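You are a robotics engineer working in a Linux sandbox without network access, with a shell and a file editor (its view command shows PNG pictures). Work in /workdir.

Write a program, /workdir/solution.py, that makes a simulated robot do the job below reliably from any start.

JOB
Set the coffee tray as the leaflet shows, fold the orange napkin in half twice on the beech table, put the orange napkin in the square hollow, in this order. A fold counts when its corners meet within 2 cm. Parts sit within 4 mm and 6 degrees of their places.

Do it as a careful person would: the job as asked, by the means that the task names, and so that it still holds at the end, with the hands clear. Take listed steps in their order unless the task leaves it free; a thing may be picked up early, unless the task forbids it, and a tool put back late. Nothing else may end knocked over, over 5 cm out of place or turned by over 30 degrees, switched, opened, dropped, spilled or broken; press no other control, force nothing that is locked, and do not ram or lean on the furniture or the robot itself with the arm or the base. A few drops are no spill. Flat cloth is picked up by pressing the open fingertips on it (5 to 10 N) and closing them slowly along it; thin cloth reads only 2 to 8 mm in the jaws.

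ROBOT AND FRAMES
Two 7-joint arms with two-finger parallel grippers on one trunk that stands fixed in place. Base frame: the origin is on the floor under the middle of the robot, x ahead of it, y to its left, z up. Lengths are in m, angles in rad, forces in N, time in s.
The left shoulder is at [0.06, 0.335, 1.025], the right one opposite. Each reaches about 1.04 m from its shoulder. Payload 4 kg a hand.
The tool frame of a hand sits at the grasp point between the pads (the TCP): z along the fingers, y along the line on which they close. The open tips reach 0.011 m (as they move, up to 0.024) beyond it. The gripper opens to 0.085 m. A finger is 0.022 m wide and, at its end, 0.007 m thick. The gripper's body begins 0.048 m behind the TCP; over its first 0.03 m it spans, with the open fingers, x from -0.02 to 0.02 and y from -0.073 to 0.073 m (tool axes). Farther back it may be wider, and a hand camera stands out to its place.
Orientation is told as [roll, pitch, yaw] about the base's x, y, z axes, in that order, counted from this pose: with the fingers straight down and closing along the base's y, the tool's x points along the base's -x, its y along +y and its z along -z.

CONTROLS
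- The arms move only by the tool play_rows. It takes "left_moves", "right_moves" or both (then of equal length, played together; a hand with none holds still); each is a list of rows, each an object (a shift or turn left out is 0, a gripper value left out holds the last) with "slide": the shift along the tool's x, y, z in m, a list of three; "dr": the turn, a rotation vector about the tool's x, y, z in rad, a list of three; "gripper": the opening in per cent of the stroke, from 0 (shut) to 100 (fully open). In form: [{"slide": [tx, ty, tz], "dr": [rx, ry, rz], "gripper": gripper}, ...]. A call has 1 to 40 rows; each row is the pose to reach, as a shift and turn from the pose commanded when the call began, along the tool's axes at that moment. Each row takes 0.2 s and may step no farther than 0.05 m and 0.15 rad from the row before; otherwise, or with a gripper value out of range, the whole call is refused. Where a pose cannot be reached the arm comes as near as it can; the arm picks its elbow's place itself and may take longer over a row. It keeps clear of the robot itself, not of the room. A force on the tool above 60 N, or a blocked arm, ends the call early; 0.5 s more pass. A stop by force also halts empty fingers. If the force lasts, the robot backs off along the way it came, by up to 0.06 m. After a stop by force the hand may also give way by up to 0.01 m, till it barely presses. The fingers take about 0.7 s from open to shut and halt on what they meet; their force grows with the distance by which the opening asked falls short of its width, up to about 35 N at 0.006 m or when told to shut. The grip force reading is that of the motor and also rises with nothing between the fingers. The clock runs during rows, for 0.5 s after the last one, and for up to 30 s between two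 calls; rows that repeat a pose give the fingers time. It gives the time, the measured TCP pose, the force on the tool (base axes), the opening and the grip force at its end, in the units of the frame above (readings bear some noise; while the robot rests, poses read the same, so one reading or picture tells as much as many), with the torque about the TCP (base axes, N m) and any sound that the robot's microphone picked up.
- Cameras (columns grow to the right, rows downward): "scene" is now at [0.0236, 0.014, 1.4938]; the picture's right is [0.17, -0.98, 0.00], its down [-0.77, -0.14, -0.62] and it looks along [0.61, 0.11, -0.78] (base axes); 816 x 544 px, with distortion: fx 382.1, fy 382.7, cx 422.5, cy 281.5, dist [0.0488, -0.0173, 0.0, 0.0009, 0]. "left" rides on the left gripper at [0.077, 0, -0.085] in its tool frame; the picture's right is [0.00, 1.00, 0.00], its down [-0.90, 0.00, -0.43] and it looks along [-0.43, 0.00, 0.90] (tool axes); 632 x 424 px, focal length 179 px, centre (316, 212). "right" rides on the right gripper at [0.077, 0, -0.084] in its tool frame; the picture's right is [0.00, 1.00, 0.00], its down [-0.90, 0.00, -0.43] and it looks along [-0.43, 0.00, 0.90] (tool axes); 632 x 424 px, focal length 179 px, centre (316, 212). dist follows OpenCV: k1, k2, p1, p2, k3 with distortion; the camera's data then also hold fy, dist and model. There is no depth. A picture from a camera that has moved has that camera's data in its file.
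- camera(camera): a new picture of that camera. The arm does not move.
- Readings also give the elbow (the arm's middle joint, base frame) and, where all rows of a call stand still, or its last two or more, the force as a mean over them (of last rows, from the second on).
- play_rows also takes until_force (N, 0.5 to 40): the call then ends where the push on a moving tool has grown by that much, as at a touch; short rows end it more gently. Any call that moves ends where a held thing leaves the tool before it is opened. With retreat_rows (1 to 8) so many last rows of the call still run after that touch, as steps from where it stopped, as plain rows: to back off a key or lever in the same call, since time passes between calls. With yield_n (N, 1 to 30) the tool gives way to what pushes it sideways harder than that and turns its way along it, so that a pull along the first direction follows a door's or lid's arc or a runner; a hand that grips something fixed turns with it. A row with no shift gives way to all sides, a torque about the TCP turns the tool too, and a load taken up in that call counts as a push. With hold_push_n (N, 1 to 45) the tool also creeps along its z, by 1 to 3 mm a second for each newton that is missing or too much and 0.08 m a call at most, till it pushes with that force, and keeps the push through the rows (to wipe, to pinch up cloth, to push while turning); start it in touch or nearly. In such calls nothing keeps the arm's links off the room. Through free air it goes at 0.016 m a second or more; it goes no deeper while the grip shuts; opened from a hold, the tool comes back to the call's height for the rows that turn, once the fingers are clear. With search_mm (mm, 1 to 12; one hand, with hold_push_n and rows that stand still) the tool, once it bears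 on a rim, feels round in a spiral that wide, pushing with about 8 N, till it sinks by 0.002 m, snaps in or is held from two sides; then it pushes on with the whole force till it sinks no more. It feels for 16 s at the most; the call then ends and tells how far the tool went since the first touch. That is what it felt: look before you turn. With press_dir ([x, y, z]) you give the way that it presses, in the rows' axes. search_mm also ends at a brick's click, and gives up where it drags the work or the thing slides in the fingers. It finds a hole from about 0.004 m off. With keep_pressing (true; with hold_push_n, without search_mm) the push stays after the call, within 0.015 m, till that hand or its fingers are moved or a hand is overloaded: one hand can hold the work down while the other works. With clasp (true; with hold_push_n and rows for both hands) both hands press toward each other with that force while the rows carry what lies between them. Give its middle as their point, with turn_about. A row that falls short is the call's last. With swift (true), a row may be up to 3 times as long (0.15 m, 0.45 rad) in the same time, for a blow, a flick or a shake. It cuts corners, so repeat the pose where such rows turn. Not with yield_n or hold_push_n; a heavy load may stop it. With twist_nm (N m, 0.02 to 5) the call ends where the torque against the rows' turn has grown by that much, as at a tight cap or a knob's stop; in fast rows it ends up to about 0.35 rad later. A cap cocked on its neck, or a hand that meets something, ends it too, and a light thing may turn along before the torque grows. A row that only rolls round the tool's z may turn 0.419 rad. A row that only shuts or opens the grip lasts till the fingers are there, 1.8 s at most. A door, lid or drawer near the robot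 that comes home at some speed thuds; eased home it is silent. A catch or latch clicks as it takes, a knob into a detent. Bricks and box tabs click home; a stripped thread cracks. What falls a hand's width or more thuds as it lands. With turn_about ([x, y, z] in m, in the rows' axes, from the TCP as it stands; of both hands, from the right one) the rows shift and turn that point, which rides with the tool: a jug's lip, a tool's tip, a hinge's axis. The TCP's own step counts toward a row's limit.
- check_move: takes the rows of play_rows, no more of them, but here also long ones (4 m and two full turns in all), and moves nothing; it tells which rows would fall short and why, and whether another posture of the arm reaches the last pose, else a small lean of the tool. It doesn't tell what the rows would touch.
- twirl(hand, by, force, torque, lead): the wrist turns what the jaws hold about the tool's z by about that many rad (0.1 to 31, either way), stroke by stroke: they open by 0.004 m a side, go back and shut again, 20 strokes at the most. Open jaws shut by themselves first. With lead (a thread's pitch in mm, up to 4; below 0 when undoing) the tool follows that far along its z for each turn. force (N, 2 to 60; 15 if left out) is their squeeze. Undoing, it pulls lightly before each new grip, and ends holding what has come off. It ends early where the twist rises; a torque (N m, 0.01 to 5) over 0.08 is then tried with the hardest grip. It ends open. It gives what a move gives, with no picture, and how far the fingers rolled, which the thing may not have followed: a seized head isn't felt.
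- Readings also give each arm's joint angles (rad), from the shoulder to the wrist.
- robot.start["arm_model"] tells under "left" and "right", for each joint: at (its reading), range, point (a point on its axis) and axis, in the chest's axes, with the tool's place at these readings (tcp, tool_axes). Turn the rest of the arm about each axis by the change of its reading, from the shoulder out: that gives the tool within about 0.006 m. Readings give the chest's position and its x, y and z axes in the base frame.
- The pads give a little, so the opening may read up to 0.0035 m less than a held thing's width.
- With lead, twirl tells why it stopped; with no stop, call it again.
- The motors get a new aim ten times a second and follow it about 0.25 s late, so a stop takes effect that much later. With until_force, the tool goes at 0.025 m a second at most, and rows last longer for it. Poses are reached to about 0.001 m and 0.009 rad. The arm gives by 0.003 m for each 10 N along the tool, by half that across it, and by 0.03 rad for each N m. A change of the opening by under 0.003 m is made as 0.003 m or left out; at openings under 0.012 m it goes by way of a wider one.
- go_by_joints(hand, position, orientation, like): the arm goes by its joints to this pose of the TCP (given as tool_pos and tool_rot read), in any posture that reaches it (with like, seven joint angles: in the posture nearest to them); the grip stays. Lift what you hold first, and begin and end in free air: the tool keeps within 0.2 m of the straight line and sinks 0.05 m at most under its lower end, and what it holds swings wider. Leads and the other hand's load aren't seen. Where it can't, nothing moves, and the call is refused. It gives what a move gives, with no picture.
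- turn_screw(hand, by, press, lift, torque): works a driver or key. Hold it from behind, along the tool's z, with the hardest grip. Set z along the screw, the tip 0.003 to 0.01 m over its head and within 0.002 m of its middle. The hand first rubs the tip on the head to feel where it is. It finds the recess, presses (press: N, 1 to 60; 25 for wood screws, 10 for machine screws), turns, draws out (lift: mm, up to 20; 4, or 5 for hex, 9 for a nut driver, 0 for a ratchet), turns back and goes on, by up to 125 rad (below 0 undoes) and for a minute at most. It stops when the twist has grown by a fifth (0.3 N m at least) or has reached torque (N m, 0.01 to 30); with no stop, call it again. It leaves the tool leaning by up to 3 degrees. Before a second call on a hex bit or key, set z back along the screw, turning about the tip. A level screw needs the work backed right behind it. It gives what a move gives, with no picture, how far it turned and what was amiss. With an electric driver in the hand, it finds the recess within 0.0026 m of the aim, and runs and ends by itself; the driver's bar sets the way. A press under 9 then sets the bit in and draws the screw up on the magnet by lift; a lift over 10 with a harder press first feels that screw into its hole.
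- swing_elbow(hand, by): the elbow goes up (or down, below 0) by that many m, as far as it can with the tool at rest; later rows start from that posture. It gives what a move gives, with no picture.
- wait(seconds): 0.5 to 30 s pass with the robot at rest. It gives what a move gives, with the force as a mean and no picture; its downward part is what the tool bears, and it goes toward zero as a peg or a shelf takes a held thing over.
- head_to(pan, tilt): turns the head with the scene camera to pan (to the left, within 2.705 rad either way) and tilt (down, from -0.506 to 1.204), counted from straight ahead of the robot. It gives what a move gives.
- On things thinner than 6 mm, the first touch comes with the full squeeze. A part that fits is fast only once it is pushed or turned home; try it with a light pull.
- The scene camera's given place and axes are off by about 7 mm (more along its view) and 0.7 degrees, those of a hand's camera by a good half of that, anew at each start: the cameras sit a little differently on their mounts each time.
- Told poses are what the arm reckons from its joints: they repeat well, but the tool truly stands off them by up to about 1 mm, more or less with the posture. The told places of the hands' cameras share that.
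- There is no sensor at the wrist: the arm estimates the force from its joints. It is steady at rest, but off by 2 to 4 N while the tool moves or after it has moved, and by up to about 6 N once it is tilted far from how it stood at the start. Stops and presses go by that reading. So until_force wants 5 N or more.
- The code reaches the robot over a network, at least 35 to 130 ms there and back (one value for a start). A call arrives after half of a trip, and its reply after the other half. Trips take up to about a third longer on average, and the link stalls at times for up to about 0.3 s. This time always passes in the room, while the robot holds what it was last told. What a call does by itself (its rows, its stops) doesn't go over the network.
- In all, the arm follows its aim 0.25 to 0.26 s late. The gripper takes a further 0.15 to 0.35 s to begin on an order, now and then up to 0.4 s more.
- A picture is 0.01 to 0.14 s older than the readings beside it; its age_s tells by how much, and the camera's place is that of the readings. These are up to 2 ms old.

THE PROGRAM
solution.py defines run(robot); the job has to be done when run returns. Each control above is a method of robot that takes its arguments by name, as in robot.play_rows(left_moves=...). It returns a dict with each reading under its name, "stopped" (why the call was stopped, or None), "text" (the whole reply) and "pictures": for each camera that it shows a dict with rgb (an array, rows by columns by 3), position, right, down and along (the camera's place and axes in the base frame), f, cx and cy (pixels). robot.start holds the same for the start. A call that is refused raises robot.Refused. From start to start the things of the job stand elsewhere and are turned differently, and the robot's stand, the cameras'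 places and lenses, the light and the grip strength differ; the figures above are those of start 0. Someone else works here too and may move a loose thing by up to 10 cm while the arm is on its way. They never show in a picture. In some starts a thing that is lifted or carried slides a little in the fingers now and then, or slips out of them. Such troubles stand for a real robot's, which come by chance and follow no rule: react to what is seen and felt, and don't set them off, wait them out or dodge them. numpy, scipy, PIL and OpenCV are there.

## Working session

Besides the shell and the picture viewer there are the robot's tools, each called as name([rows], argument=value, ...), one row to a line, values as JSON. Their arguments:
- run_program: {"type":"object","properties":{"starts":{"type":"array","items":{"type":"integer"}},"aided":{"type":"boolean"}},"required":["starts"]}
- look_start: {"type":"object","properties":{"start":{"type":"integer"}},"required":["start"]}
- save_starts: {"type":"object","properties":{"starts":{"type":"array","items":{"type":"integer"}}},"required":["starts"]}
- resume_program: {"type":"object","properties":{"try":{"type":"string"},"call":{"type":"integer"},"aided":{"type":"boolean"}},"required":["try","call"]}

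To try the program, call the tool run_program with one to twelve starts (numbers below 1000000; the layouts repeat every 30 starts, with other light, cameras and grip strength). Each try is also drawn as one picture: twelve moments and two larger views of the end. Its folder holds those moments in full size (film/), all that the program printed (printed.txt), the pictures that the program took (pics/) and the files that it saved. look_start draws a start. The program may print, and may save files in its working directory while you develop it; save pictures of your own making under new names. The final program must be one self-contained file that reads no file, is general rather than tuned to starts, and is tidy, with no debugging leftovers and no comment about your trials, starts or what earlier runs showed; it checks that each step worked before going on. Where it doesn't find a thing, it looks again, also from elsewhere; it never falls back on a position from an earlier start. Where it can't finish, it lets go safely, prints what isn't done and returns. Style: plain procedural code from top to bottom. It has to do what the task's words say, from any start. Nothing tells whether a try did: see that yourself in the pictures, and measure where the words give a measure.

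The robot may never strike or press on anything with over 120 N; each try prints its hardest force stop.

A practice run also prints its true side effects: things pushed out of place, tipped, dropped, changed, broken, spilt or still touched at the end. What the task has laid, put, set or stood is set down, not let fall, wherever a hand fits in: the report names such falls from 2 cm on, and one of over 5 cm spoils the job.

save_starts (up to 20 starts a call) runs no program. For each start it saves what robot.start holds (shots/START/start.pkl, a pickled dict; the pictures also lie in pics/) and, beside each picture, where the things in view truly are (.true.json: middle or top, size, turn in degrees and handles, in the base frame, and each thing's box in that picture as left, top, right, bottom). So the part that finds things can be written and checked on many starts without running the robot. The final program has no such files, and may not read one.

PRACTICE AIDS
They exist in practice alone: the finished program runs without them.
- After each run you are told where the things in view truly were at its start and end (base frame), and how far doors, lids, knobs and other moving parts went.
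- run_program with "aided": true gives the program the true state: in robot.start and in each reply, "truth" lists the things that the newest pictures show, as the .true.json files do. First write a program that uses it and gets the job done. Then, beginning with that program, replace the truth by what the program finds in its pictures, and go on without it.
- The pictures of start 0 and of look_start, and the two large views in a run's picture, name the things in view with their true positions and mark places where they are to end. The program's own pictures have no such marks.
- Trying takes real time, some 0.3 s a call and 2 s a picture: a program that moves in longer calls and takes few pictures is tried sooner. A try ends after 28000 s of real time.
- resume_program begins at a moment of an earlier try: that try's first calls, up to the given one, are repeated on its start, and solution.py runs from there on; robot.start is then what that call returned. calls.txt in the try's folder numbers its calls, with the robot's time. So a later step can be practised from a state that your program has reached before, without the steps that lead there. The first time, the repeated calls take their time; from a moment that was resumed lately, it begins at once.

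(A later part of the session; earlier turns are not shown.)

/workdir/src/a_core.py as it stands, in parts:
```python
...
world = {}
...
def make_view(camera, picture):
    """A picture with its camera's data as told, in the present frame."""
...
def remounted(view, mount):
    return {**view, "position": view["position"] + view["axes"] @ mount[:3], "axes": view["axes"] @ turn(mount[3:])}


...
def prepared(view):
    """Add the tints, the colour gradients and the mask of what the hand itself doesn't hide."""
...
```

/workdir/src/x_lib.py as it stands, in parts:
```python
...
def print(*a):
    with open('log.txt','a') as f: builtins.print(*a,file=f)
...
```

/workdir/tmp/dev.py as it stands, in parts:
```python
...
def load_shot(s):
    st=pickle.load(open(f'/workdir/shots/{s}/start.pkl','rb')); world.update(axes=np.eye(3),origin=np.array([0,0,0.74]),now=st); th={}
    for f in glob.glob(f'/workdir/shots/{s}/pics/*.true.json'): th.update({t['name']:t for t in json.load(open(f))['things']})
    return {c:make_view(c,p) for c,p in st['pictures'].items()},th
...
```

run_program(starts=[0,3,13,26], aided=true)

```text
start 0: the program ran to its end; ended at 482 s after 314 calls; force stops 0; side effects: none; picture: runs/010_start0/film.png
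truly, at the start (base frame, m): copper cup holder middle [0.625, 0.381, 0.763], turned -91.0 degrees; porcelain cup middle [0.626, 0.466, 0.765], turned -91.0 degrees; copper dome middle [0.735, 0.38, 0.763], turned -91.0 degrees; teal tumbler middle [0.746, 0.463, 0.781], turned -91.0 degrees; brass sweet dish middle [0.762, 0.544, 0.761], turned -91.0 degrees; pink sweet middle [0.612, 0.547, 0.752], turned -91.0 degrees; brass dish lid middle [0.687, 0.545, 0.76], turned -91.0 degrees; orange napkin middle [0.672, 0.165, 0.762], its own corners [[0.668, 0.162, 0.74], [0.771, 0.199, 0.741], [0.711, 0.127, 0.783], [0.548, 0.16, 0.741]], 22% lying open; beech table top [0.88, 0.13, 0.74], turned -90.0 degrees; square hollow top [0.632, -0.17, 0.748], turned -90.0 degrees; blue cup tray middle [0.686, 0.46, 0.747], turned -91.0 degrees; walnut coffee tray middle [0.68, -0.17, 0.748], turned -90.0 degrees
truly, at the end (base frame, m): copper cup holder middle [0.777, -0.104, 0.767], turned -158.0 degrees; porcelain cup middle [0.777, -0.105, 0.783], turned -154.0 degrees; copper dome middle [0.778, -0.105, 0.817], turned -179.0 degrees; teal tumbler middle [0.778, -0.167, 0.785], turned -116.0 degrees; brass sweet dish middle [0.779, -0.233, 0.765], turned -150.0 degrees; pink sweet middle [0.78, -0.232, 0.765], turned 159.0 degrees; brass dish lid middle [0.687, 0.545, 0.76], turned -91.0 degrees; orange napkin middle [0.672, 0.165, 0.762], its own corners [[0.668, 0.162, 0.74], [0.771, 0.199, 0.741], [0.711, 0.127, 0.783], [0.548, 0.16, 0.741]], 22% lying open; beech table top [0.88, 0.13, 0.74], turned -90.0 degrees; square hollow top [0.632, -0.17, 0.748], turned -90.0 degrees; walnut coffee tray middle [0.68, -0.17, 0.748], turned -90.0 degrees; blue cup tray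 middle [0.686, 0.461, 0.747], turned -91.0 degrees; coffee leaflet middle [1.075, 0.08, 0.873], turned -81.0 degrees
Not done: sweet
real 859 clock 482.4

start 3: the program ran to its end; ended at 89 s after 95 calls; force stops 0; side effects: none; picture: runs/010_start3/film.png
truly, at the start (base frame, m): copper cup holder middle [0.579, -0.339, 0.763], turned 73.0 degrees; porcelain cup middle [0.614, -0.254, 0.765], turned -133.0 degrees; copper dome middle [0.636, -0.391, 0.763], turned -133.0 degrees; teal tumbler middle [0.7, -0.338, 0.781], turned -133.0 degrees; brass sweet dish middle [0.767, -0.288, 0.761], turned -133.0 degrees; pink sweet middle [0.658, -0.185, 0.752], turned -133.0 degrees; brass dish lid middle [0.713, -0.237, 0.76], turned -133.0 degrees; orange napkin middle [0.418, -0.575, 0.761], its own corners [[0.41, -0.58, 0.744], [0.501, -0.63, 0.742], [0.35, -0.576, 0.765], [0.296, -0.519, 0.741]], 24% lying open; beech table top [0.573, -0.672, 0.74], turned -135.0 degrees; coffee leaflet middle [0.687, -0.847, 0.873], turned -148.0 degrees; blue cup tray middle [0.654, -0.298, 0.747], turned -133.0 degrees; walnut coffee tray middle [0.219, -0.743, 0.748], turned -135.0 degrees
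truly, at the end (base frame, m): copper cup holder middle [0.579, -0.339, 0.763], turned 73.0 degrees; porcelain cup middle [0.614, -0.254, 0.765], turned -133.0 degrees; copper dome middle [0.636, -0.391, 0.763], turned -133.0 degrees; teal tumbler middle [0.7, -0.338, 0.781], turned -133.0 degrees; brass sweet dish middle [0.767, -0.288, 0.761], turned -133.0 degrees; pink sweet middle [0.658, -0.185, 0.752], turned -133.0 degrees; brass dish lid middle [0.713, -0.237, 0.76], turned -133.0 degrees; orange napkin middle [0.418, -0.575, 0.761], its own corners [[0.41, -0.58, 0.744], [0.501, -0.63, 0.742], [0.35, -0.576, 0.765], [0.296, -0.519, 0.741]], 24% lying open; beech table top [0.573, -0.672, 0.74], turned -135.0 degrees; square hollow top [0.185, -0.709, 0.748], turned -135.0 degrees; blue cup tray middle [0.654, -0.298, 0.747], turned -133.0 degrees; walnut coffee tray middle [0.219, -0.743, 0.748], turned -135.0 degrees
Not done: holder
real 192 clock 88.5

start 13: the program ran to its end; ended at 139 s after 118 calls; force stops 0; side effects: none; picture: runs/010_start13/film.png
truly, at the start (base frame, m): copper cup holder middle [0.633, 0.339, 0.763], turned -89.0 degrees; porcelain cup middle [0.632, 0.424, 0.765], turned -89.0 degrees; copper dome middle [0.743, 0.34, 0.763], turned -89.0 degrees; teal tumbler middle [0.752, 0.423, 0.781], turned -89.0 degrees; brass sweet dish middle [0.766, 0.506, 0.761], turned -89.0 degrees; pink sweet middle [0.616, 0.503, 0.752], turned -89.0 degrees; brass dish lid middle [0.691, 0.505, 0.76], turned -89.0 degrees; orange napkin middle [0.727, 0.055, 0.76], its own corners [[0.708, 0.045, 0.741], [0.806, 0.076, 0.741], [0.67, 0.008, 0.768], [0.664, -0.004, 0.741]], 20% lying open; beech table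 top [0.88, 0.08, 0.74], turned -90.0 degrees; square hollow top [0.632, -0.22, 0.748], turned -90.0 degrees; walnut coffee tray middle [0.68, -0.22, 0.748], turned -90.0 degrees; blue cup tray middle [0.692, 0.42, 0.747], turned -89.0 degrees
truly, at the end (base frame, m): copper cup holder middle [0.633, 0.339, 0.763], turned -89.0 degrees; porcelain cup middle [0.632, 0.424, 0.765], turned -89.0 degrees; copper dome middle [0.743, 0.34, 0.763], turned -89.0 degrees; teal tumbler middle [0.752, 0.423, 0.781], turned -89.0 degrees; brass sweet dish middle [0.766, 0.506, 0.761], turned -89.0 degrees; pink sweet middle [0.616, 0.503, 0.752], turned -89.0 degrees; brass dish lid middle [0.691, 0.505, 0.76], turned -89.0 degrees; orange napkin middle [0.727, 0.055, 0.76], its own corners [[0.708, 0.045, 0.741], [0.806, 0.076, 0.741], [0.67, 0.008, 0.768], [0.664, -0.004, 0.741]], 20% lying open; beech table top [0.88, 0.08, 0.74], turned -90.0 degrees; square hollow top [0.632, -0.22, 0.748], turned -90.0 degrees; blue cup tray middle [0.692, 0.42, 0.747], turned -89.0 degrees; tomato mill crank middle [0.38, -0.847, 0.937], turned to 0.0 degrees (shut 0.0, open 360.0); walnut coffee tray middle [0.68, -0.22, 0.748], turned -90.0 degrees
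truly, parts that move: tomato mill crank turns from 0 (shut) to 360 (open) degrees: 0 at the start, 0 to 0 on the way, 0 at the end
Not done: holder
real 238 clock 139.4

start 26: the program ran to its end; ended at 303 s after 203 calls; force stops 0; side effects: none; picture: runs/010_start26/film.png
truly, at the start (base frame, m): copper cup holder middle [0.631, 0.476, 0.763], turned -78.0 degrees; porcelain cup middle [0.613, 0.559, 0.765], turned -78.0 degrees; copper dome middle [0.739, 0.499, 0.763], turned -78.0 degrees; teal tumbler middle [0.731, 0.583, 0.781], turned -78.0 degrees; brass sweet dish middle [0.728, 0.666, 0.761], turned -78.0 degrees; pink sweet middle [0.581, 0.634, 0.752], turned -78.0 degrees; brass dish lid middle [0.655, 0.65, 0.76], turned -78.0 degrees; orange napkin middle [0.651, 0.265, 0.757], its own corners [[0.65, 0.302, 0.741], [0.756, 0.312, 0.745], [0.686, 0.195, 0.741], [0.541, 0.295, 0.741]], 22% lying open; beech table top [0.88, 0.23, 0.74], turned -90.0 degrees; square hollow top [0.632, -0.07, 0.748], turned -90.0 degrees; blue cup tray middle [0.673, 0.567, 0.747], turned -78.0 degrees; walnut coffee tray middle [0.68, -0.07, 0.748], turned -90.0 degrees
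truly, at the end (base frame, m): copper cup holder middle [0.777, -0.004, 0.767], turned -144.0 degrees; porcelain cup middle [0.776, -0.005, 0.783], turned -139.0 degrees; copper dome middle [0.739, 0.499, 0.763], turned -78.0 degrees; teal tumbler middle [0.731, 0.583, 0.781], turned -78.0 degrees; brass sweet dish middle [0.728, 0.666, 0.761], turned -78.0 degrees; pink sweet middle [0.581, 0.634, 0.752], turned -78.0 degrees; brass dish lid middle [0.655, 0.65, 0.76], turned -78.0 degrees; orange napkin middle [0.651, 0.265, 0.757], its own corners [[0.65, 0.302, 0.741], [0.756, 0.312, 0.745], [0.686, 0.195, 0.741], [0.541, 0.295, 0.741]], 22% lying open; beech table top [0.88, 0.23, 0.74], turned -90.0 degrees; square hollow top [0.632, -0.07, 0.748], turned -90.0 degrees; blue cup tray middle [0.673, 0.567, 0.747], turned -78.0 degrees; walnut coffee tray middle [0.68, -0.07, 0.748], turned -90.0 degrees; yellow t-shirt middle [0.935, 0.734, 0.775], its own corners (two of the hem, then the upper outer ends) [[0.956, 0.644, 0.754], [0.969, 0.729, 0.742], [1.007, 0.804, 0.741], [0.845, 0.695, 0.744]], the middle of its top edge [0.894, 0.82, 0.744], 22% lying open
Not done: dome
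real 541 clock 303.0
```

```bash
cd /workdir; head -95 runs/010_start0/log.txt | cut -c1-220; grep -h "sits_right\|lower " runs/010_start0/log.txt | grep '<' | cut -c1-200
```

```text
 #1 t1/1 head_to 
 #3 cam scene
 < find_table  True 0.3972 
 #4 t6/9  L6 [188.8, 247.9, 214.3] R(h2.81 t0.10) F[-1, 0, 0] w85.1 R6 [191.9, -270.1, 214.4] R(h3.05 t0.10) F[0, 2, 0] w85.1 left joints allow a turn about the tool's z of: [6.283, -0.873] right joints allow a turn abou
 #6 cam left
 #8 cam right
 #9 t11/17  L9 [101.6, 220.6, 195.4] R(h1.98 t0.45) F[1, 0, -1] w85.1 R9 [113.0, -317.1, 194.8] R(h2.22 t0.45) F[-1, 1, -1] w85.1 left joints allow a turn about the tool's z of: [6.109, -2.094] right joints allow a turn 
 #11 cam left
 #13 cam right
 #14 t16/25  L9 [168.9, 229.5, 212.7] R(h1.21 t0.00) F[-1, 0, 0] w85.1 R9 [175.5, -292.0, 212.3] R(h1.45 t0.01) F[0, -2, 1] w85.1 left joints allow a turn about the tool's z of: [4.712, -2.269] right joints allow a turn 
 #16 cam left
 #18 cam right
 #19 t21/32  L8 [108.0, 245.7, 201.6] R(h0.31 t0.20) F[0, 0, -2] w85.1 R8 [114.1, -291.1, 200.9] R(h0.56 t0.20) F[-2, 1, -2] w85.1 left joints allow a turn about the tool's z of: [4.189, -3.665] right joints allow a turn
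 #21 cam left
 #23 cam right
 #24 t26/41  L9 [37.4, 262.0, 159.9] R(h-0.58 t0.60) F[0, -1, 1] w85.1 R9 [41.0, -291.4, 160.8] R(h-0.34 t0.60) F[-2, 1, -1] w85.1 left joints allow a turn about the tool's z of: [3.665, -5.236] right joints allow a turn
 #26 cam left
 #28 cam right
 < find_mount  ([0.0008, -0.0036, -0.0018, 0.0031, -0.0053, 0.0091], True)  
 < find_mount  ([0.0004, -0.0003, -0.0106, 0.0045, -0.0022, 0.0063], True)  
 > take_stock ((<view>, <view>, <view>, <view>, <view>, <view>)) 
  < find_tray tray True  ([0.203, -0.3018, 0.0], R(h0.00 t0.00))
  < find_tray blue tray True  ([0.206, 0.328, 0.0], R(h0.00 t0.00))
  < find_part holder True 0.4356 ([0.1463, 0.2499, 0.004], R(h0.00 t0.00))
  < find_part cup True 0.6014 ([0.1479, 0.3345, 0.004], R(h0.00 t0.00))
  < find_part dome True 0.5113 ([0.2569, 0.2481, 0.004], R(h0.00 t0.00))
  < find_part tumbler True 0.6415 ([0.267, 0.3309, 0.004], R(h0.00 t0.00))
  < find_part dish True 0.3822 ([0.2835, 0.4127, 0.004], R(h0.00 t0.00))
  < find_part sweet True 0.6515 ([0.134, 0.4143, 0.004], R(h0.00 t0.00))
  < find_part lid True 0.4762 ([0.2089, 0.4141, 0.004], R(h0.00 t0.00))
 < take_stock  True  
 > set_part (holder) 
  < plan_carry holder (2.5032, right, [0.3012, -0.2355, 0.008], R(h0.90 t0.70), R(h0.01 t0.70))  ([0.1463, 0.2499, 0.004], R(h0.00 t0.00))
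  < relay_spot holder [0.08, -0.13, 0.0]  ([0.1463, 0.2499, 0.004], R(h0.00 t0.00))
  < plan_carry holder (5.1905, left, [0.08, -0.13, 0.0], R(h0.08 t0.00), R(h-0.59 t0.00))  ([0.1463, 0.2499, 0.004], R(h0.00 t0.00))
  #29 t40/66  R11 [12.6, -625.4, 258.9] R(h-0.01 t0.20) F[-1, 1, -2] w85.1 right joints allow a turn about the tool's z of: [4.363, -2.618]
  > pick (left, holder, R(h0.08 t0.00)) 
   #30 t42/70  L10 [80.8, 244.4, 115.3] R(h0.08 t0.00) F[-1, 0, -1] w85.1 left joints allow a turn about the tool's z of: [3.84, -3.84]
   #32 cam left
   < find_part holder True 0.5312 ([0.1461, 0.2497, 0.004], R(h0.00 t0.00))
   #33 t45/74  L3 [145.8, 250.3, 77.1] R(h0.08 t0.00) F[0, 0, 0] w72.3 left joints allow a turn about the tool's z of: [3.665, -3.665]
   #34 t47/77  L4 [145.7, 250.2, 39.7] R(h0.08 t0.00) F[0, 0, 1] w72.3 left joints allow a turn about the tool's z of: [3.665, -3.665]
   #35 t49/80  L4 [145.8, 250.0, 40.1] R(h0.08 t0.00) F[-1, 0, 1] w56.3 left joints allow a turn about the tool's z of: [3.665, -3.665]
      TRUE copper cup holder [0.1471 0.2501] foot 0.004 tilt 0 yaw -91.0
   #37 cam left
  < pick holder True  
  #38 t55/91  L17 [81.0, -130.4, 105.9] R(h-0.59 t0.00) F[-1, 2, -1] w56.3 left joints allow a turn about the tool's z of: [3.665, -3.491]
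     TRUE copper cup holder [ 0.0819 -0.1309] foot 0.070 tilt 0 yaw -129.0
  > lower (left, [0.08, -0.13, -0.001], R(h-0.59 t0.00), 0.0030) 
   #39 t56/93  L6 [79.8, -129.6, 44.6] R(h-0.59 t0.01) F[-2, 0, 0] w56.3 left joints allow a turn about the tool's z of: [3.665, -3.665]
      TRUE copper cup holder [ 0.0809 -0.1299] foot 0.008 tilt 0 yaw -129.0
   #40 t58/97  L5 [80.2, -130.6, 36.0] R(h-0.59 t0.00) F[-1, 0, 1] w56.3 left joints allow a turn about the tool's z of: [3.665, -3.665]
      TRUE copper cup holder [ 0.0809 -0.1309] foot 0.000 tilt 0 yaw -129.0
  < lower  0.0009  
  #41 t60/98  L3 [79.4, -130.0, 35.2] R(h-0.59 t0.00) F[-1, 0, 0] w72.0 left joints allow a turn about the tool's z of: [3.665, -3.665]
  #42 t61/100  L5 [79.5, -130.0, 145.8] R(h-0.59 t0.00) F[-2, -1, -1] w72.0 left joints allow a turn about the tool's z of: [3.491, -3.491]
  < plan_carry holder (4.8398, right, [0.3012, -0.2355, 0.008], R(h0.59 t0.21), R(h0.11 t0.21))  ([0.08, -0.13, 0.0], R(h0.00 t0.00))
  #43 t65/106  L14 [13.7, 361.4, 259.8] R(h0.00 t0.20) F[0, 0, -1] w72.0 left joints allow a turn about the tool's z of: [3.665, -4.363]
  > pick (right, holder, R(h0.59 t0.21)) 
   #44 t68/110  R12 [9.5, -177.0, 113.9] R(h0.60 t0.21) F[-1, 0, 0] w85.1 right joints allow a turn about the tool's z of: [4.014, -4.014]
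   #46 cam right
   < find_part holder True 0.5000 ([0.0814, -0.1301, 0.0], R(h0.00 t0.00))
   #47 t71/116  R3 [80.4, -131.9, 72.3] R(h0.59 t0.21) F[0, 0, 0] w72.0 right joints allow a turn about the tool's z of: [3.84, -3.84]
   #48 t73/119  R4 [79.8, -130.6, 34.7] R(h0.60 t0.21) F[-2, 0, -2] w72.3 right joints allow a turn about the tool's z of: [3.84, -3.84]
   #49 t75/122  R4 [79.8, -130.6, 35.2] R(h0.60 t0.21) F[-2, 0, -1] w54.7 right joints allow a turn about the tool's z of: [3.84, -3.84]
      TRUE copper cup holder [ 0.0809 -0.1299] foot 0.000 tilt 0 yaw -130.0
   #51 cam right
  < pick holder True  
  > put_in_seat (right, holder, R(h0.11 t0.21)) 
   #52 t79/134  R10 [223.5, -244.3, 66.6] R(h0.11 t0.21) F[-1, 0, 0] w54.7 right joints allow a turn about the tool's z of: [3.316, -3.84]
      TRUE copper cup holder [ 0.2249 -0.2439] foot 0.031 tilt 0 yaw -158.0
      TRUE copper cup holder [ 0.2239 -0.2439] foot 0.031 tilt 0 yaw -158.0
   #54 cam right
    < see_tray  True 0.9755 
   < see_seat holder True  ([0.0814, -0.1301, 0.0], R(h0.00 t0.00))
   #55 t82/141  R5 [299.7, -236.5, 66.5] R(h0.11 t0.21) F[-1, 2, 1] w54.7 right joints allow a turn about the tool's z of: [3.142, -3.491]
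      TRUE copper cup holder [ 0.3009 -0.236 ] foot 0.031 tilt 0 yaw -158.0
   > lower (right, [0.301, -0.2361, 0.0077], R(h0.11 t0.21), 0.0080) 
    #56 t83/143  R3 [298.6, -236.2, 56.7] R(h0.11 t0.21) F[0, 0, 1] w54.7 right joints allow a turn about the tool's z of: [3.142, -3.491]
       TRUE copper cup holder [ 0.2999 -0.236 ] foot 0.021 tilt 0 yaw -158.0
    #57 t85/147  R7 [300.0, -235.6, 43.2] R(h0.11 t0.20) F[-1, 0, 0] w54.7 right joints allow a turn about the tool's z of: [3.142, -3.491]
       TRUE copper cup holder [ 0.3009 -0.236 ] foot 0.008 tilt 0 yaw -158.0
   < lower  0.0003  
  < put_in_seat holder None  
  #58 t88/151  R3 [300.1, -235.7, 42.6] R(h0.11 t0.20) F[-1, 1, 0] w72.3 right joints allow a turn about the tool's z of: [3.142, -3.491]
  #59 t89/152  R5 [299.9, -236.1, 145.8] R(h0.11 t0.21) F[0, 1, -3] w72.3 right joints allow a turn about the tool's z of: [2.967, -3.316]
  > sits_right (right, holder) 
   #60 t90/153  R4 [205.4, -200.3, 144.5] R(h0.11 t0.21) F[-2, 2, 1] w85.1 right joints allow a turn about the tool's z of: [3.316, -3.665]
   #62 cam right
   #63 t94/159  R4 [217.2, -290.3, 145.3] R(h0.11 t0.21) F[1, 2, 0] w85.1 right joints allow a turn about the tool's z of: [3.491, -3.665]
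   #65 cam right
   < see_tray  True 0.8593 
  < sits_right holder True ([-0.0007, 0.0013, 0.0], [0.0444, -0.0197], 0.5304, 0.5320) 
 < set_part holder True  
 > set_part (cup) 
  < lower  0.0009  
   < lower  0.0003  
  < sits_right holder True ([-0.0007, 0.0013, 0.0], [0.0444, -0.0197], 0.5304, 0.5320) 
  < lower  0.0008  
   < lower  0.0010  
  < sits_right cup False ([0.0045, 0.0004, 0.0022], [-0.0731, -0.0371], 0.5333, 0.6384) 
   < lower  0.0025  
  < sits_right cup True ([0.0011, -0.0009, 0.0017], [-0.0637, -0.0259], 0.5751, 0.6473) 
  < lower  0.0011  
   < lower  -0.0001  
  < sits_right dome True ([-0.0011, -0.0015, 0.0008], [0.0138, 0.0161], 0.7407, 0.7379) 
  < lower  0.0014  
   < lower  0.0003  
  < sits_right tumbler True ([-0.0006, 0.0005, 0.0007], [0.0059, -0.023], 0.9734, 0.9803) 
  < lower  0.0012  
   < lower  -0.0003  
  < sits_right dish True ([-0.001, 0.0005, -0.0019], [0.0432, -0.0321], 0.5600, 0.6944) 
  < lower  0.0012  
   < lower  -0.0009  
  < sits_right sweet False ([-0.0003, 0.003, 0.0003], [0.0883, -0.0961], 0.4150, 0.4911) 
```

```bash
cd /workdir && for s in 3 13; do echo == $s; grep -v "cam \|TRUE" runs/010_start$s/log.txt | head -36 | cut -c1-260; done; echo == 26;  grep -v "cam \|TRUE" runs/010_start26/log.txt | tail -8 | cut -c1-200
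```

```text
== 3
 #1 t1/1 head_to 
 < find_table  True 0.4365 
 #4 t7/10  L13 [109.6, 258.8, 213.9] R(h2.66 t0.38) F[-2, 1, -1] w85.3 MISS17 R13 [182.2, -275.9, 213.7] R(h2.35 t0.10) F[0, 2, 0] w85.3 left hand out of reach, approached as far as the arm can: row 13 (row 13: joint 7 at its end (1 is at the shoulder); short 
 #9 t10/19  L14 [108.5, 258.2, 214.1] R(h2.66 t0.38) F[-2, 1, 0] w85.3 MISS31 R14 [168.1, -271.6, 203.9] R(h2.29 t0.19) F[-1, 1, 1] w85.3 MISS230 left hand out of reach, approached as far as the arm can: row 1 (row 1: joint 7 at its end (1 is at the shoulder);
 #14 t13/25  L13 [108.9, 259.2, 214.3] R(h2.65 t0.38) F[-1, 1, 0] w85.3 MISS27 R13 [167.2, -272.5, 205.0] R(h2.17 t0.17) F[-2, 0, 0] w85.3 MISS16 left hand out of reach, approached as far as the arm can: row 1 (row 1: joint 7 at its end (1 is at the shoulder);
 #19 t16/33  L20 [108.1, 260.6, 213.8] R(h2.66 t0.38) F[0, 2, -1] w85.3 MISS20 R20 [164.9, -270.5, 204.2] R(h2.06 t0.17) F[-2, 0, 1] w85.3 MISS63 left hand out of reach, approached as far as the arm can: row 1 (row 1: joint 7 at its end (1 is at the shoulder);
 #24 t19/41  L30 [107.7, 260.3, 212.8] R(h2.65 t0.39) F[0, 0, -2] w85.3 MISS91 R30 [158.6, -267.5, 199.5] R(h1.96 t0.21) F[-1, 0, 1] w85.3 MISS251 left hand out of reach, approached as far as the arm can: row 1 (row 1: joint 7 at its end (1 is at the shoulder)
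 < find_mount  ([0.0414, -0.0636, -0.0029, 0.0007, -0.0632, -0.028], False)  
 < find_mount  ([-0.0014, -0.0028, -0.0098, 0.0002, 0.0049, -0.0017], True)  
 #29 t25/54  L4 [107.9, 260.5, 214.0] R(h2.65 t0.39) F[-1, 0, -2] w85.3 MISS40 R4 [161.9, -267.8, 215.0] R(h2.06 t0.18) F[0, 0, 0] w85.3 MISS49 left hand out of reach, approached as far as the arm can: row 1 (row 1: joint 7 at its end (1 is at the shoulder); s
 #34 t28/62  L12 [107.0, 260.3, 215.0] R(h2.64 t0.39) F[0, 0, -1] w85.3 MISS45 R12 [144.1, -261.8, 204.4] R(h2.00 t0.27) F[-1, 0, 1] w85.3 MISS242 left hand out of reach, approached as far as the arm can: row 1 (row 1: joint 7 at its end (1 is at the shoulder)
 #39 t32/69  L13 [107.0, 260.4, 214.8] R(h2.64 t0.39) F[0, 0, -1] w85.3 MISS38 R13 [145.3, -263.6, 208.9] R(h1.91 t0.25) F[-2, 0, -1] w85.3 MISS57 left hand out of reach, approached as far as the arm can: row 1 (row 1: joint 7 at its end (1 is at the shoulder)
 #44 t34/76  L19 [106.9, 260.3, 214.8] R(h2.64 t0.39) F[0, 1, 0] w85.3 MISS39 R19 [143.3, -261.4, 211.0] R(h1.80 t0.24) F[-2, 0, -1] w85.3 MISS59 left hand out of reach, approached as far as the arm can: row 1 (row 1: joint 7 at its end (1 is at the shoulder);
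 #49 t38/84  L27 [106.2, 260.6, 213.9] R(h2.63 t0.39) F[0, 2, -1] w85.3 MISS94 R27 [135.5, -257.4, 206.2] R(h1.69 t0.28) F[-1, 0, 0] w85.3 MISS257 left hand out of reach, approached as far as the arm can: row 1 (row 1: joint 7 at its end (1 is at the shoulder)
 < find_mount  ([0.0017, 0.0074, 0.048, 0.0305, -0.0097, -0.0348], False)  
 < find_mount  ([-0.0011, -0.0021, -0.01, 0.0023, 0.0023, 0.0008], True)  
 > take_stock ((<view>, <view>, <view>, <view>, <view>, <view>)) 
  < find_tray tray True  ([0.2106, -0.2671, 0.0], R(h0.06 t0.00))
  < find_tray blue tray False  
  #54 t55/123  L23 [61.1, 294.1, 215.0] R(h2.68 t0.39) F[-1, 2, -1] w85.3 MISS386 left hand out of reach, approached as far as the arm can: row 2 (row 2: joint 7 at its end (1 is at the shoulder); short by 0.017 m and 0.122 rad) left joints allow a turn about 
  #55 t57/126  R11 [131.3, -134.5, 205.6] R(h1.56 t0.24) F[-1, 0, 0] w85.3 MISS350 right hand out of reach, approached as far as the arm can: row 3 (row 3: joint 6, 7 at its end (1 is at the shoulder); short by 0.043 m and 0.105 rad) right joints allow a turn 
  #58 t59/130  R16 [130.3, -135.8, 205.7] R(h1.55 t0.24) F[-1, 1, 1] w85.3 MISS99 right hand out of reach, approached as far as the arm can: row 1 (row 1: joint 6, 7 at its end (1 is at the shoulder); short by 0.006 m and 0.122 rad) right joints allow a turn a
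  < find_tray tray True  ([0.2103, -0.2666, 0.0], R(h0.06 t0.00))
  < find_tray blue tray False  
  #61 t62/137  L23 [60.1, 294.3, 214.6] R(h2.68 t0.39) F[-1, 1, 0] w85.3 MISS385 left hand out of reach, approached as far as the arm can: row 2 (row 2: joint 7 at its end (1 is at the shoulder); short by 0.017 m and 0.122 rad) left joints allow a turn about t
  #62 t63/139  R9 [129.0, -135.7, 205.7] R(h1.55 t0.24) F[0, 1, 0] w85.3 MISS234 right hand out of reach, approached as far as the arm can: row 1 (row 1: joint 6, 7 at its end (1 is at the shoulder); short by 0.028 m and 0.105 rad) right joints allow a turn ab
  #65 t64/143  R14 [128.3, -135.6, 205.9] R(h1.54 t0.23) F[-1, 1, 0] w85.3 MISS83 right hand out of reach, approached as far as the arm can: row 1 (row 1: joint 6, 7 at its end (1 is at the shoulder); short by 0.006 m and 0.122 rad) right joints allow a turn a
  < find_tray tray True  ([0.2103, -0.2661, 0.0], R(h0.06 t0.00))
  < find_tray blue tray False  
  #68 t68/149  L23 [58.7, 295.2, 214.6] R(h2.68 t0.39) F[-1, 1, 1] w85.3 MISS383 left hand out of reach, approached as far as the arm can: row 2 (row 2: joint 7 at its end (1 is at the shoulder); short by 0.017 m and 0.122 rad) left joints allow a turn about t
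  #69 t68/151  R12 [128.4, -134.7, 204.7] R(h1.54 t0.24) F[0, 0, 0] w85.3 MISS477 right hand out of reach, approached as far as the arm can: row 1 (row 1: joint 6, 7 at its end (1 is at the shoulder); short by 0.043 m and 0.07 rad) right joints allow a turn ab
  #72 t70/154  R17 [128.1, -136.3, 204.6] R(h1.54 t0.23) F[0, 0, -1] w85.3 MISS236 right hand out of reach, approached as far as the arm can: row 1 (row 1: joint 6, 7 at its end (1 is at the shoulder); short by 0.014 m and 0.122 rad) right joints allow a turn 
  < find_tray tray True  ([0.2103, -0.2668, 0.0], R(h0.06 t0.00))
  < find_tray blue tray False  
 < take_stock  False  
 > set_part (holder) 
== 13
 #1 t1/1 head_to 
 < find_table  True 0.3995 
 #4 t5/8  L5 [188.2, 246.8, 214.2] R(h2.74 t0.10) F[-1, 2, 0] w85.3 R5 [191.3, -270.5, 213.8] R(h2.99 t0.10) F[0, 1, 1] w85.3 left joints allow a turn about the tool's z of: [0.0, -6.283] right joints allow a turn about the tool's z of: [6.283, -0.698]
 #9 t10/16  L9 [119.3, 232.0, 199.3] R(h2.12 t0.37) F[0, 2, 2] w85.3 MISS22 R9 [118.9, -309.6, 198.4] R(h2.26 t0.41) F[0, 3, -2] w85.3 MISS10 left hand out of reach, approached as far as the arm can: row 8 (row 8: joint 7 at its end (1 is at the shoulder); sho
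 #14 t14/22  L10 [119.3, 232.1, 199.3] R(h2.12 t0.37) F[0, 2, 2] w85.3 MISS49 R10 [124.0, -307.6, 199.7] R(h2.18 t0.37) F[-1, 1, -3] w85.3 MISS54 left hand out of reach, approached as far as the arm can: row 1 (row 1: joint 7 at its end (1 is at the shoulder);
 #19 t17/29  L15 [120.2, 232.1, 199.4] R(h2.12 t0.37) F[0, 2, 2] w85.3 MISS22 R15 [124.2, -305.8, 199.4] R(h2.08 t0.36) F[1, 0, -1] w85.3 MISS22 left hand out of reach, approached as far as the arm can: row 1 (row 1: joint 7 at its end (1 is at the shoulder); 
 #24 t20/36  L21 [120.2, 232.2, 199.4] R(h2.12 t0.37) F[0, 2, 2] w85.3 MISS99 R21 [120.3, -304.9, 198.0] R(h1.97 t0.37) F[-1, 0, -2] w85.3 MISS92 left hand out of reach, approached as far as the arm can: row 1 (row 1: joint 7 at its end (1 is at the shoulder);
 < find_mount  ([0.0025, -0.0039, 0.0032, -0.0187, -0.0076, 0.0539], False)  
 < find_mount  ([-0.0018, -0.001, -0.0027, 0.0076, -0.0069, 0.0029], True)  
 #29 t27/48  L10 [176.2, 248.3, 261.8] R(h2.74 t0.10) F[0, 2, 1] w85.3 R10 [178.6, -271.4, 261.9] R(h3.00 t0.10) F[0, 2, -2] w85.3 left joints allow a turn about the tool's z of: [0.175, -6.283] right joints allow a turn about the tool's z of: [6.109, -0.698]
 #34 t32/57  L9 [96.6, 234.8, 244.1] R(h2.09 t0.37) F[-1, -1, 1] w85.3 MISS23 R9 [95.8, -308.8, 241.7] R(h2.26 t0.41) F[0, 1, -3] w85.3 MISS12 left hand out of reach, approached as far as the arm can: row 8 (row 8: joint 7 at its end (1 is at the shoulder); sh
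 #39 t35/64  L10 [96.5, 235.0, 244.0] R(h2.10 t0.37) F[-1, 0, 0] w85.3 MISS76 R10 [103.5, -304.9, 243.8] R(h2.18 t0.37) F[0, 2, -2] w85.3 MISS77 left hand out of reach, approached as far as the arm can: row 1 (row 1: joint 7 at its end (1 is at the shoulder); 
 #44 t38/70  L15 [96.5, 234.9, 244.1] R(h2.10 t0.37) F[-1, 0, 1] w85.3 MISS20 R15 [104.2, -304.4, 244.3] R(h2.07 t0.35) F[0, 0, 0] w85.3 MISS20 left hand out of reach, approached as far as the arm can: row 1 (row 1: joint 7 at its end (1 is at the shoulder); s
 #49 t41/77  L21 [96.5, 235.0, 244.0] R(h2.10 t0.37) F[-1, 0, 1] w85.3 MISS96 R21 [100.2, -303.9, 242.7] R(h1.96 t0.37) F[1, 1, -1] w85.3 MISS90 left hand out of reach, approached as far as the arm can: row 1 (row 1: joint 7 at its end (1 is at the shoulder); 
 < find_mount  ([0.0, 0.0019, 0.0042, -0.0037, -0.0005, 0.0026], True)  
 < find_mount  ([-0.0021, -0.0004, -0.0029, 0.0084, -0.006, 0.0023], True)  
 > take_stock ((<view>, <view>, <view>, <view>, <view>, <view>)) 
  < find_tray tray True  ([0.2023, -0.3051, 0.0], R(h0.00 t0.00))
  < find_tray blue tray True  ([0.209, 0.337, 0.0], R(h0.00 t0.00))
  < find_part holder True 0.4472 ([0.1545, 0.2539, 0.004], R(h0.00 t0.00))
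  < find_part cup True 0.5993 ([0.1516, 0.3395, 0.004], R(h0.00 t0.00))
  < find_part dome True 0.5160 ([0.2653, 0.2569, 0.004], R(h0.00 t0.00))
  < find_part tumbler True 0.4740 ([0.2729, 0.3409, 0.004], R(h0.00 t0.00))
  < find_part dish True 0.5149 ([0.2852, 0.4221, 0.004], R(h0.00 t0.00))
  < find_part sweet True 0.6667 ([0.135, 0.4188, 0.004], R(h0.00 t0.00))
  < find_part lid True 0.4874 ([0.2111, 0.4216, 0.004], R(h0.00 t0.00))
 < take_stock  True  
 > set_part (holder) 
  < plan_carry holder (2.9478, right, [0.3006, -0.239, 0.008], R(h0.87 t0.63), R(h0.65 t0.63))  ([0.1545, 0.2539, 0.004], R(h0.00 t0.00))
  < relay_spot holder [0.08, -0.145, 0.0]  ([0.1545, 0.2539, 0.004], R(h0.00 t0.00))
  < plan_carry holder (5.1905, left, [0.08, -0.145, 0.0], R(h0.01 t0.00), R(h-0.67 t0.00))  ([0.1545, 0.2539, 0.004], R(h0.00 t0.00))
  #54 t61/118  R18 [14.5, -578.5, 259.5] R(h-0.00 t0.20) F[0, 3, -2] w85.3 right joints allow a turn about the tool's z of: [4.363, -3.665]
  > pick (left, holder, R(h0.01 t0.00)) 
   #55 t62/120  L19 [89.7, 239.1, 244.1] R(h2.07 t0.37) F[-1, 0, 0] w85.3 MISS130 left hand out of reach, approached as far as the arm can: row 1 (row 1: joint 7 at its end (1 is at the shoulder); short by 0.006 m and 0.122 rad) left joints allow a turn about 
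   < find_part holder True 0.5748 ([0.1546, 0.2538, 0.004], R(h0.00 t0.00))
   #58 t65/125  L22 [89.7, 239.1, 244.1] R(h2.07 t0.37) F[0, 0, 0] w72.5 MISS180 left hand out of reach, approached as far as the arm can: row 1 (row 1: joint 7 at its end (1 is at the shoulder); short by 0.004 m and 0.122 rad) left joints allow a turn about t
== 26
   < find_tray blue tray True  ([0.194, 0.331, 0.0], R(h0.21 t0.00))
   < find_part dome False 0.3319 
   < find_part tumbler True 0.6462 ([0.2529, 0.3452, 0.004], R(h0.00 t0.00))
   < find_part dish True 0.4949 ([0.2492, 0.4286, 0.004], R(h0.00 t0.00))
   < find_part sweet True 0.6446 ([0.1025, 0.3955, 0.004], R(h0.00 t0.00))
   < find_part lid False 0.3239 ([0.176, 0.4135, 0.004], R(h0.00 t0.00))
  < take_stock  False  
 < set_part dome False  
```

```bash
cd /workdir && cat >> tmp/dev.py <<'EOF'
def loads(f):
    out=[]
    with open(f,'rb') as fh:
        while True:
            try: out.append(pickle.load(fh))
            except EOFError: return out
def load_run(d):
    d=glob.glob(f'/workdir/runs/{d}')[0]
    return loads(d+'/rec.pkl'),loads(d+'/worlds.pkl')
def restore(run,k):
    rec,ws=run; w=([w for w in ws if w[0]<=k] or ws[:1])[-1][2]
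    world.clear(); world.update(pickle.loads(pickle.dumps(w))); world['now']=[r[2] for r in rec[:k+1] if 'left_tool_pos' in r[2]][-1]
def truth_at(run,k):
    th={}
    for r in run[0][:k+1]: th.update({t['name']:t for t in r[2].get('truth') or []})
    return th
def view_at(run,k,cal=True):
    rec=run[0]; c=rec[k][1]['camera']; p=dict(rec[k][2]['pictures'][c]); p['rgb']=cv2.imdecode(p['rgb'],1)
    old=world.get('now'); world['now']=[r[2] for r in rec[:k+1] if 'left_tool_pos' in r[2]][-1]
    v=make_view(c,p); world['now']=old
    return prepared(remounted(v,world['mount'].get(c,np.zeros(6)))) if cal else v
def cams(run): return [k for k,r in enumerate(run[0]) if r[0]=='camera']
EOF
cat > tmp/t3.py <<'EOF'
exec(open('/workdir/tmp/dev.py').read())
for s in range(30):
    V,th=load_shot(s); n=world['now']; print(s,np.round(n['left_joint angles'],1),np.round(n['right_joint angles'],1))
print(n['arm_model']['left'])
run=load_run('010_start0')
for k in (4,9,14,19,24,30,38,44,52): n=run[0][k][2]; print(k,np.round(n['left_joint angles'],1),np.round(n['right_joint angles'],1),n['left_elbow'],n['right_elbow'])
J=np.array([r[2]['left_joint angles']+r[2]['right_joint angles'] for r in run[0][20:] if 'left_elbow' in r[2]]); print(J.min(0),J.max(0),sep='\n')
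print(run[0][9][2]['text'])
EOF
python3 tmp/t3.py
```

```text
0 [ 0.   0.6  0.7  1.3 -0.4  1.4 -2.4] [ 0.5  0.5 -0.2  1.4  0.1  1.3  2.4]
1 [ 0.2  0.3  0.6  1.4 -0.2  1.4 -2.8] [ 0.8  0.3 -0.   1.4  0.   1.4  2.4]
2 [ 0.1  0.5  0.5  1.4 -0.2  1.3 -2.7] [ 0.2  0.4 -0.4  1.4  0.1  1.4  2.5]
3 [ 0.8  0.6 -0.   0.9  0.   1.6  2.3] [-0.1  0.5  0.7  1.4 -0.3  1.3 -2.4]
4 [ 0.6  0.4  1.2  1.6 -0.3  1.4 -2.5] [ 0.1  0.6 -0.5  1.3  0.3  1.4  2.5]
5 [-0.7  0.5  0.5  1.5 -0.2  1.3 -1.9] [ 0.5  0.5 -0.2  1.4  0.1  1.3  2.4]
6 [ 0.2  0.5  0.6  1.4 -0.3  1.3 -2.6] [ 0.2  0.6 -0.6  1.2  0.3  1.4  2.4]
7 [ 0.4  0.3  0.9  1.4 -0.3  1.5 -2.7] [ 0.6  0.3 -0.2  1.4  0.   1.4  2.4]
8 [ 0.7  0.4  1.3  1.5 -0.4  1.5 -2.6] [ 0.5  0.5 -0.1  1.4  0.1  1.3  2.5]
9 [ 0.6  0.4  1.2  1.6 -0.3  1.4 -2.5] [ 0.3  0.6 -0.4  1.2  0.2  1.4  2.5]
10 [-0.1  0.5  0.7  1.4 -0.3  1.4 -2.3] [ 0.8  0.3  0.   1.4 -0.   1.4  2.4]
11 [ 0.   0.3  0.7  1.4 -0.2  1.5 -2.5] [ 0.8  0.4  0.   1.4 -0.   1.4  2.3]
12 [ 0.3  0.3  0.7  1.6 -0.2  1.3 -2.7] [ 0.8  0.4 -0.   1.4  0.   1.4  2.3]
13 [-0.7  0.6 -1.2  1.4  0.5  1.5  2.6] [-0.   0.6 -0.7  1.3  0.4  1.3  2.5]
14 [ 0.4  0.4  1.   1.6 -0.3  1.3 -2.5] [ 0.4  0.4 -0.2  1.4  0.1  1.3  2.4]
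15 [ 0.5  0.4  1.1  1.5 -0.3  1.5 -2.6] [ 0.8  0.3  0.   1.4 -0.   1.4  2.4]
16 [ 0.   0.4  0.8  1.3 -0.3  1.5 -2.4] [ 0.8  0.4  0.3  1.3 -0.1  1.4  2.6]
17 [ 0.4  0.4  0.8  1.6 -0.3  1.3 -2.7] [ 0.6  0.3 -0.2  1.5  0.   1.4  2.4]
18 [ 0.3  0.6  0.8  1.4 -0.4  1.3 -2.6] [ 0.4  0.4 -0.2  1.4  0.1  1.3  2.5]
19 [ 0.2  0.5  0.6  1.4 -0.3  1.4 -2.7] [ 0.1  0.4 -0.6  1.5  0.2  1.4  2.4]
20 [-1.1  0.4 -0.1  1.5  0.1  1.2 -2.2] [ 0.4  0.4 -0.3  1.3  0.1  1.5  2.5]
21 [ 0.3  0.7  1.1  1.3 -0.6  1.5 -2.5] [ 0.7  0.3 -0.1  1.4  0.   1.4  2.4]
22 [-0.7  0.4 -1.1  1.5  0.4  1.5  2.7] [ 0.3  0.4 -0.4  1.4  0.2  1.4  2.4]
23 [ 0.3  0.5  1.   1.5 -0.4  1.3 -2.4] [ 0.4  0.5 -0.3  1.5  0.2  1.2  2.4]
24 [ 0.1  0.4  0.6  1.5 -0.2  1.3 -2.6] [ 0.3  0.4 -0.4  1.3  0.2  1.5  2.5]
25 [-0.9  0.4  0.3  1.4 -0.1  1.3 -2. ] [ 0.4  0.4 -0.3  1.3  0.1  1.5  2.5]
26 [-0.1  0.5  0.7  1.3 -0.3  1.5 -2.4] [ 0.8  0.4 -0.   1.5  0.   1.2  2.3]
27 [ 0.5  0.4  0.8  1.5 -0.3  1.4 -2.8] [ 0.8  0.3  0.   1.4 -0.   1.5  2.4]
28 [ 0.3  0.6  1.1  1.4 -0.5  1.5 -2.4] [ 0.8  0.3 -0.   1.5  0.   1.3  2.3]
29 [ 0.2  0.4  0.7  1.6 -0.3  1.2 -2.6] [ 0.7  0.3 -0.1  1.4  0.   1.4  2.4]
{'at': [0.19042, 0.43371, 0.69237, 1.57586, -0.2885, 1.23796, -2.59024], 'range': [[-3.05433, 3.05433], [-2.19911, 2.19911], [-3.05433, 3.05433], [0.03491, 2.53073], [-3.05433, 3.05433], [-2.04204, 2.04204], [-3.05433, 3.05433]], 'point': [[0.06, 0.33, -0.1284], [0.061, 0.3353, 0.0], [0.149, 0.3248, 0.1909], [0.2386, 0.3025, 0.3801], [0.4089, 0.4002, 0.31], [0.4943, 0.4525, 0.2752], [0.4942, 0.4522, 0.1078]], 'axis': [[0.0, 0.0, -1.0], [0.1893, 0.9819, 0.0], [0.4127, -0.0795, 0.9074], [-0.4231, 0.8654, 0.2683], [0.8045, 0.4951, -0.3281], [-0.5242, 0.8516, -0.0005], [-0.001, -0.0012, -1.0]], 'slides': [False, False, False, False, False, False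, False], 'tcp': [0.494, 0.452, -0.0343], 'tool_axes': [[-1.0, -0.0004, 0.001], [-0.0005, 1.0, -0.0012], [-0.001, -0.0012, -1.0]]}
4 [ 0.2  0.7  0.6  1.2 -0.4  1.2 -2.4] [ 0.2  0.8 -0.2  1.   0.1  1.3  2.7] [0.336, 0.279, 1.3378] [0.346, -0.2628, 1.3261]
9 [ 0.3  0.3  0.4  2.  -0.3  0.4 -1.7] [ 0.2  0.4 -0.   1.9 -0.   0.4  2. ] [0.201, 0.2969, 1.4201] [0.2188, -0.2961, 1.4129]
14 [ 0.   0.7  0.2  1.1 -0.1  1.3 -1. ] [ 0.4  0.8  0.2  1.  -0.2  1.4  1.3] [0.333, 0.3238, 1.3451] [0.3402, -0.2201, 1.319]
19 [-0.1  0.4  0.   1.6 -0.   0.8 -0.2] [ 0.6  0.5  0.5  1.6 -0.3  0.9  0.5] [0.242, 0.355, 1.4039] [0.241, -0.2079, 1.384]
24 [-0.3  0.3 -0.1  2.3  0.2 -0.1  0.4] [ 0.3  0.3 -0.1  2.2 -0.8 -0.1  0.2] [0.173, 0.371, 1.428] [0.1919, -0.288, 1.4221]
30 [-0.1  0.6 -0.   1.6  0.   0.9 -0. ] [-0.   0.3  0.5  1.7 -0.3  1.   0.7] [0.311, 0.3651, 1.36] [0.185, -0.3392, 1.427]
38 [ 0.5  0.9 -0.2  1.2  0.2  1.1 -0.1] [-0.   0.3  0.5  1.7 -0.3  1.   0.7] [0.347, 0.1851, 1.2959] [0.1851, -0.3391, 1.4269]
44 [-0.4  0.3  0.   1.7 -0.1  1.   0.5] [ 0.7  0.6  0.2  1.8 -0.2  0.6  0.2] [0.165, 0.3819, 1.4289] [0.2331, -0.1792, 1.3771]
52 [-0.4  0.3  0.   1.7 -0.1  1.   0.5] [ 0.5  1.   0.4  1.2 -0.3  0.9 -0. ] [0.165, 0.3819, 1.4289] [0.3659, -0.1647, 1.2619]
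[-0.415  0.281 -0.194  0.504 -0.569 -0.079 -0.716 -0.583  0.279 -0.489  0.428 -0.848 -0.065 -0.143]
[0.667 1.225 0.651 2.334 0.246 1.489 0.618 0.74  1.229 0.529 2.246 0.363 1.47  0.894]
clock: 11.2
left_tool_pos: [0.5665, 0.3605, 0.9354]
left_tool_rot: [0.426, -0.14, -1.162]
left_ft_force: [0.7, -0.2, -0.7]
left_wrist_torque: [0.08, 0.08, -0.02]
left_width: 0.0851
left_gripper_force: 0.1
left_joint angles: [0.269, 0.344, 0.405, 1.97, -0.302, 0.419, -1.677]
left_elbow: [0.201, 0.2969, 1.4201]
right_tool_pos: [0.5781, -0.1772, 0.9348]
right_tool_rot: [0.429, -0.147, -0.918]
right_ft_force: [-1.1, 1.4, -0.6]
right_wrist_torque: [-0.34, -0.22, -0.16]
right_width: 0.0851
right_gripper_force: 0.1
right_joint angles: [0.241, 0.398, -0.031, 1.861, -0.049, 0.433, 2.028]
right_elbow: [0.2188, -0.2961, 1.4129]
left joints allow a turn about the tool's z of: [6.109, -2.094]
right joints allow a turn about the tool's z of: [6.109, -2.094]
chest position: [-0.0, 0.0001, 1.0247]
chest axes: [[1.0, 0.0, 0.0], [0.0, 1.0, 0.0], [0.0, 0.0, 1.0]]
head pan, tilt: [0.175, 0.897]
```

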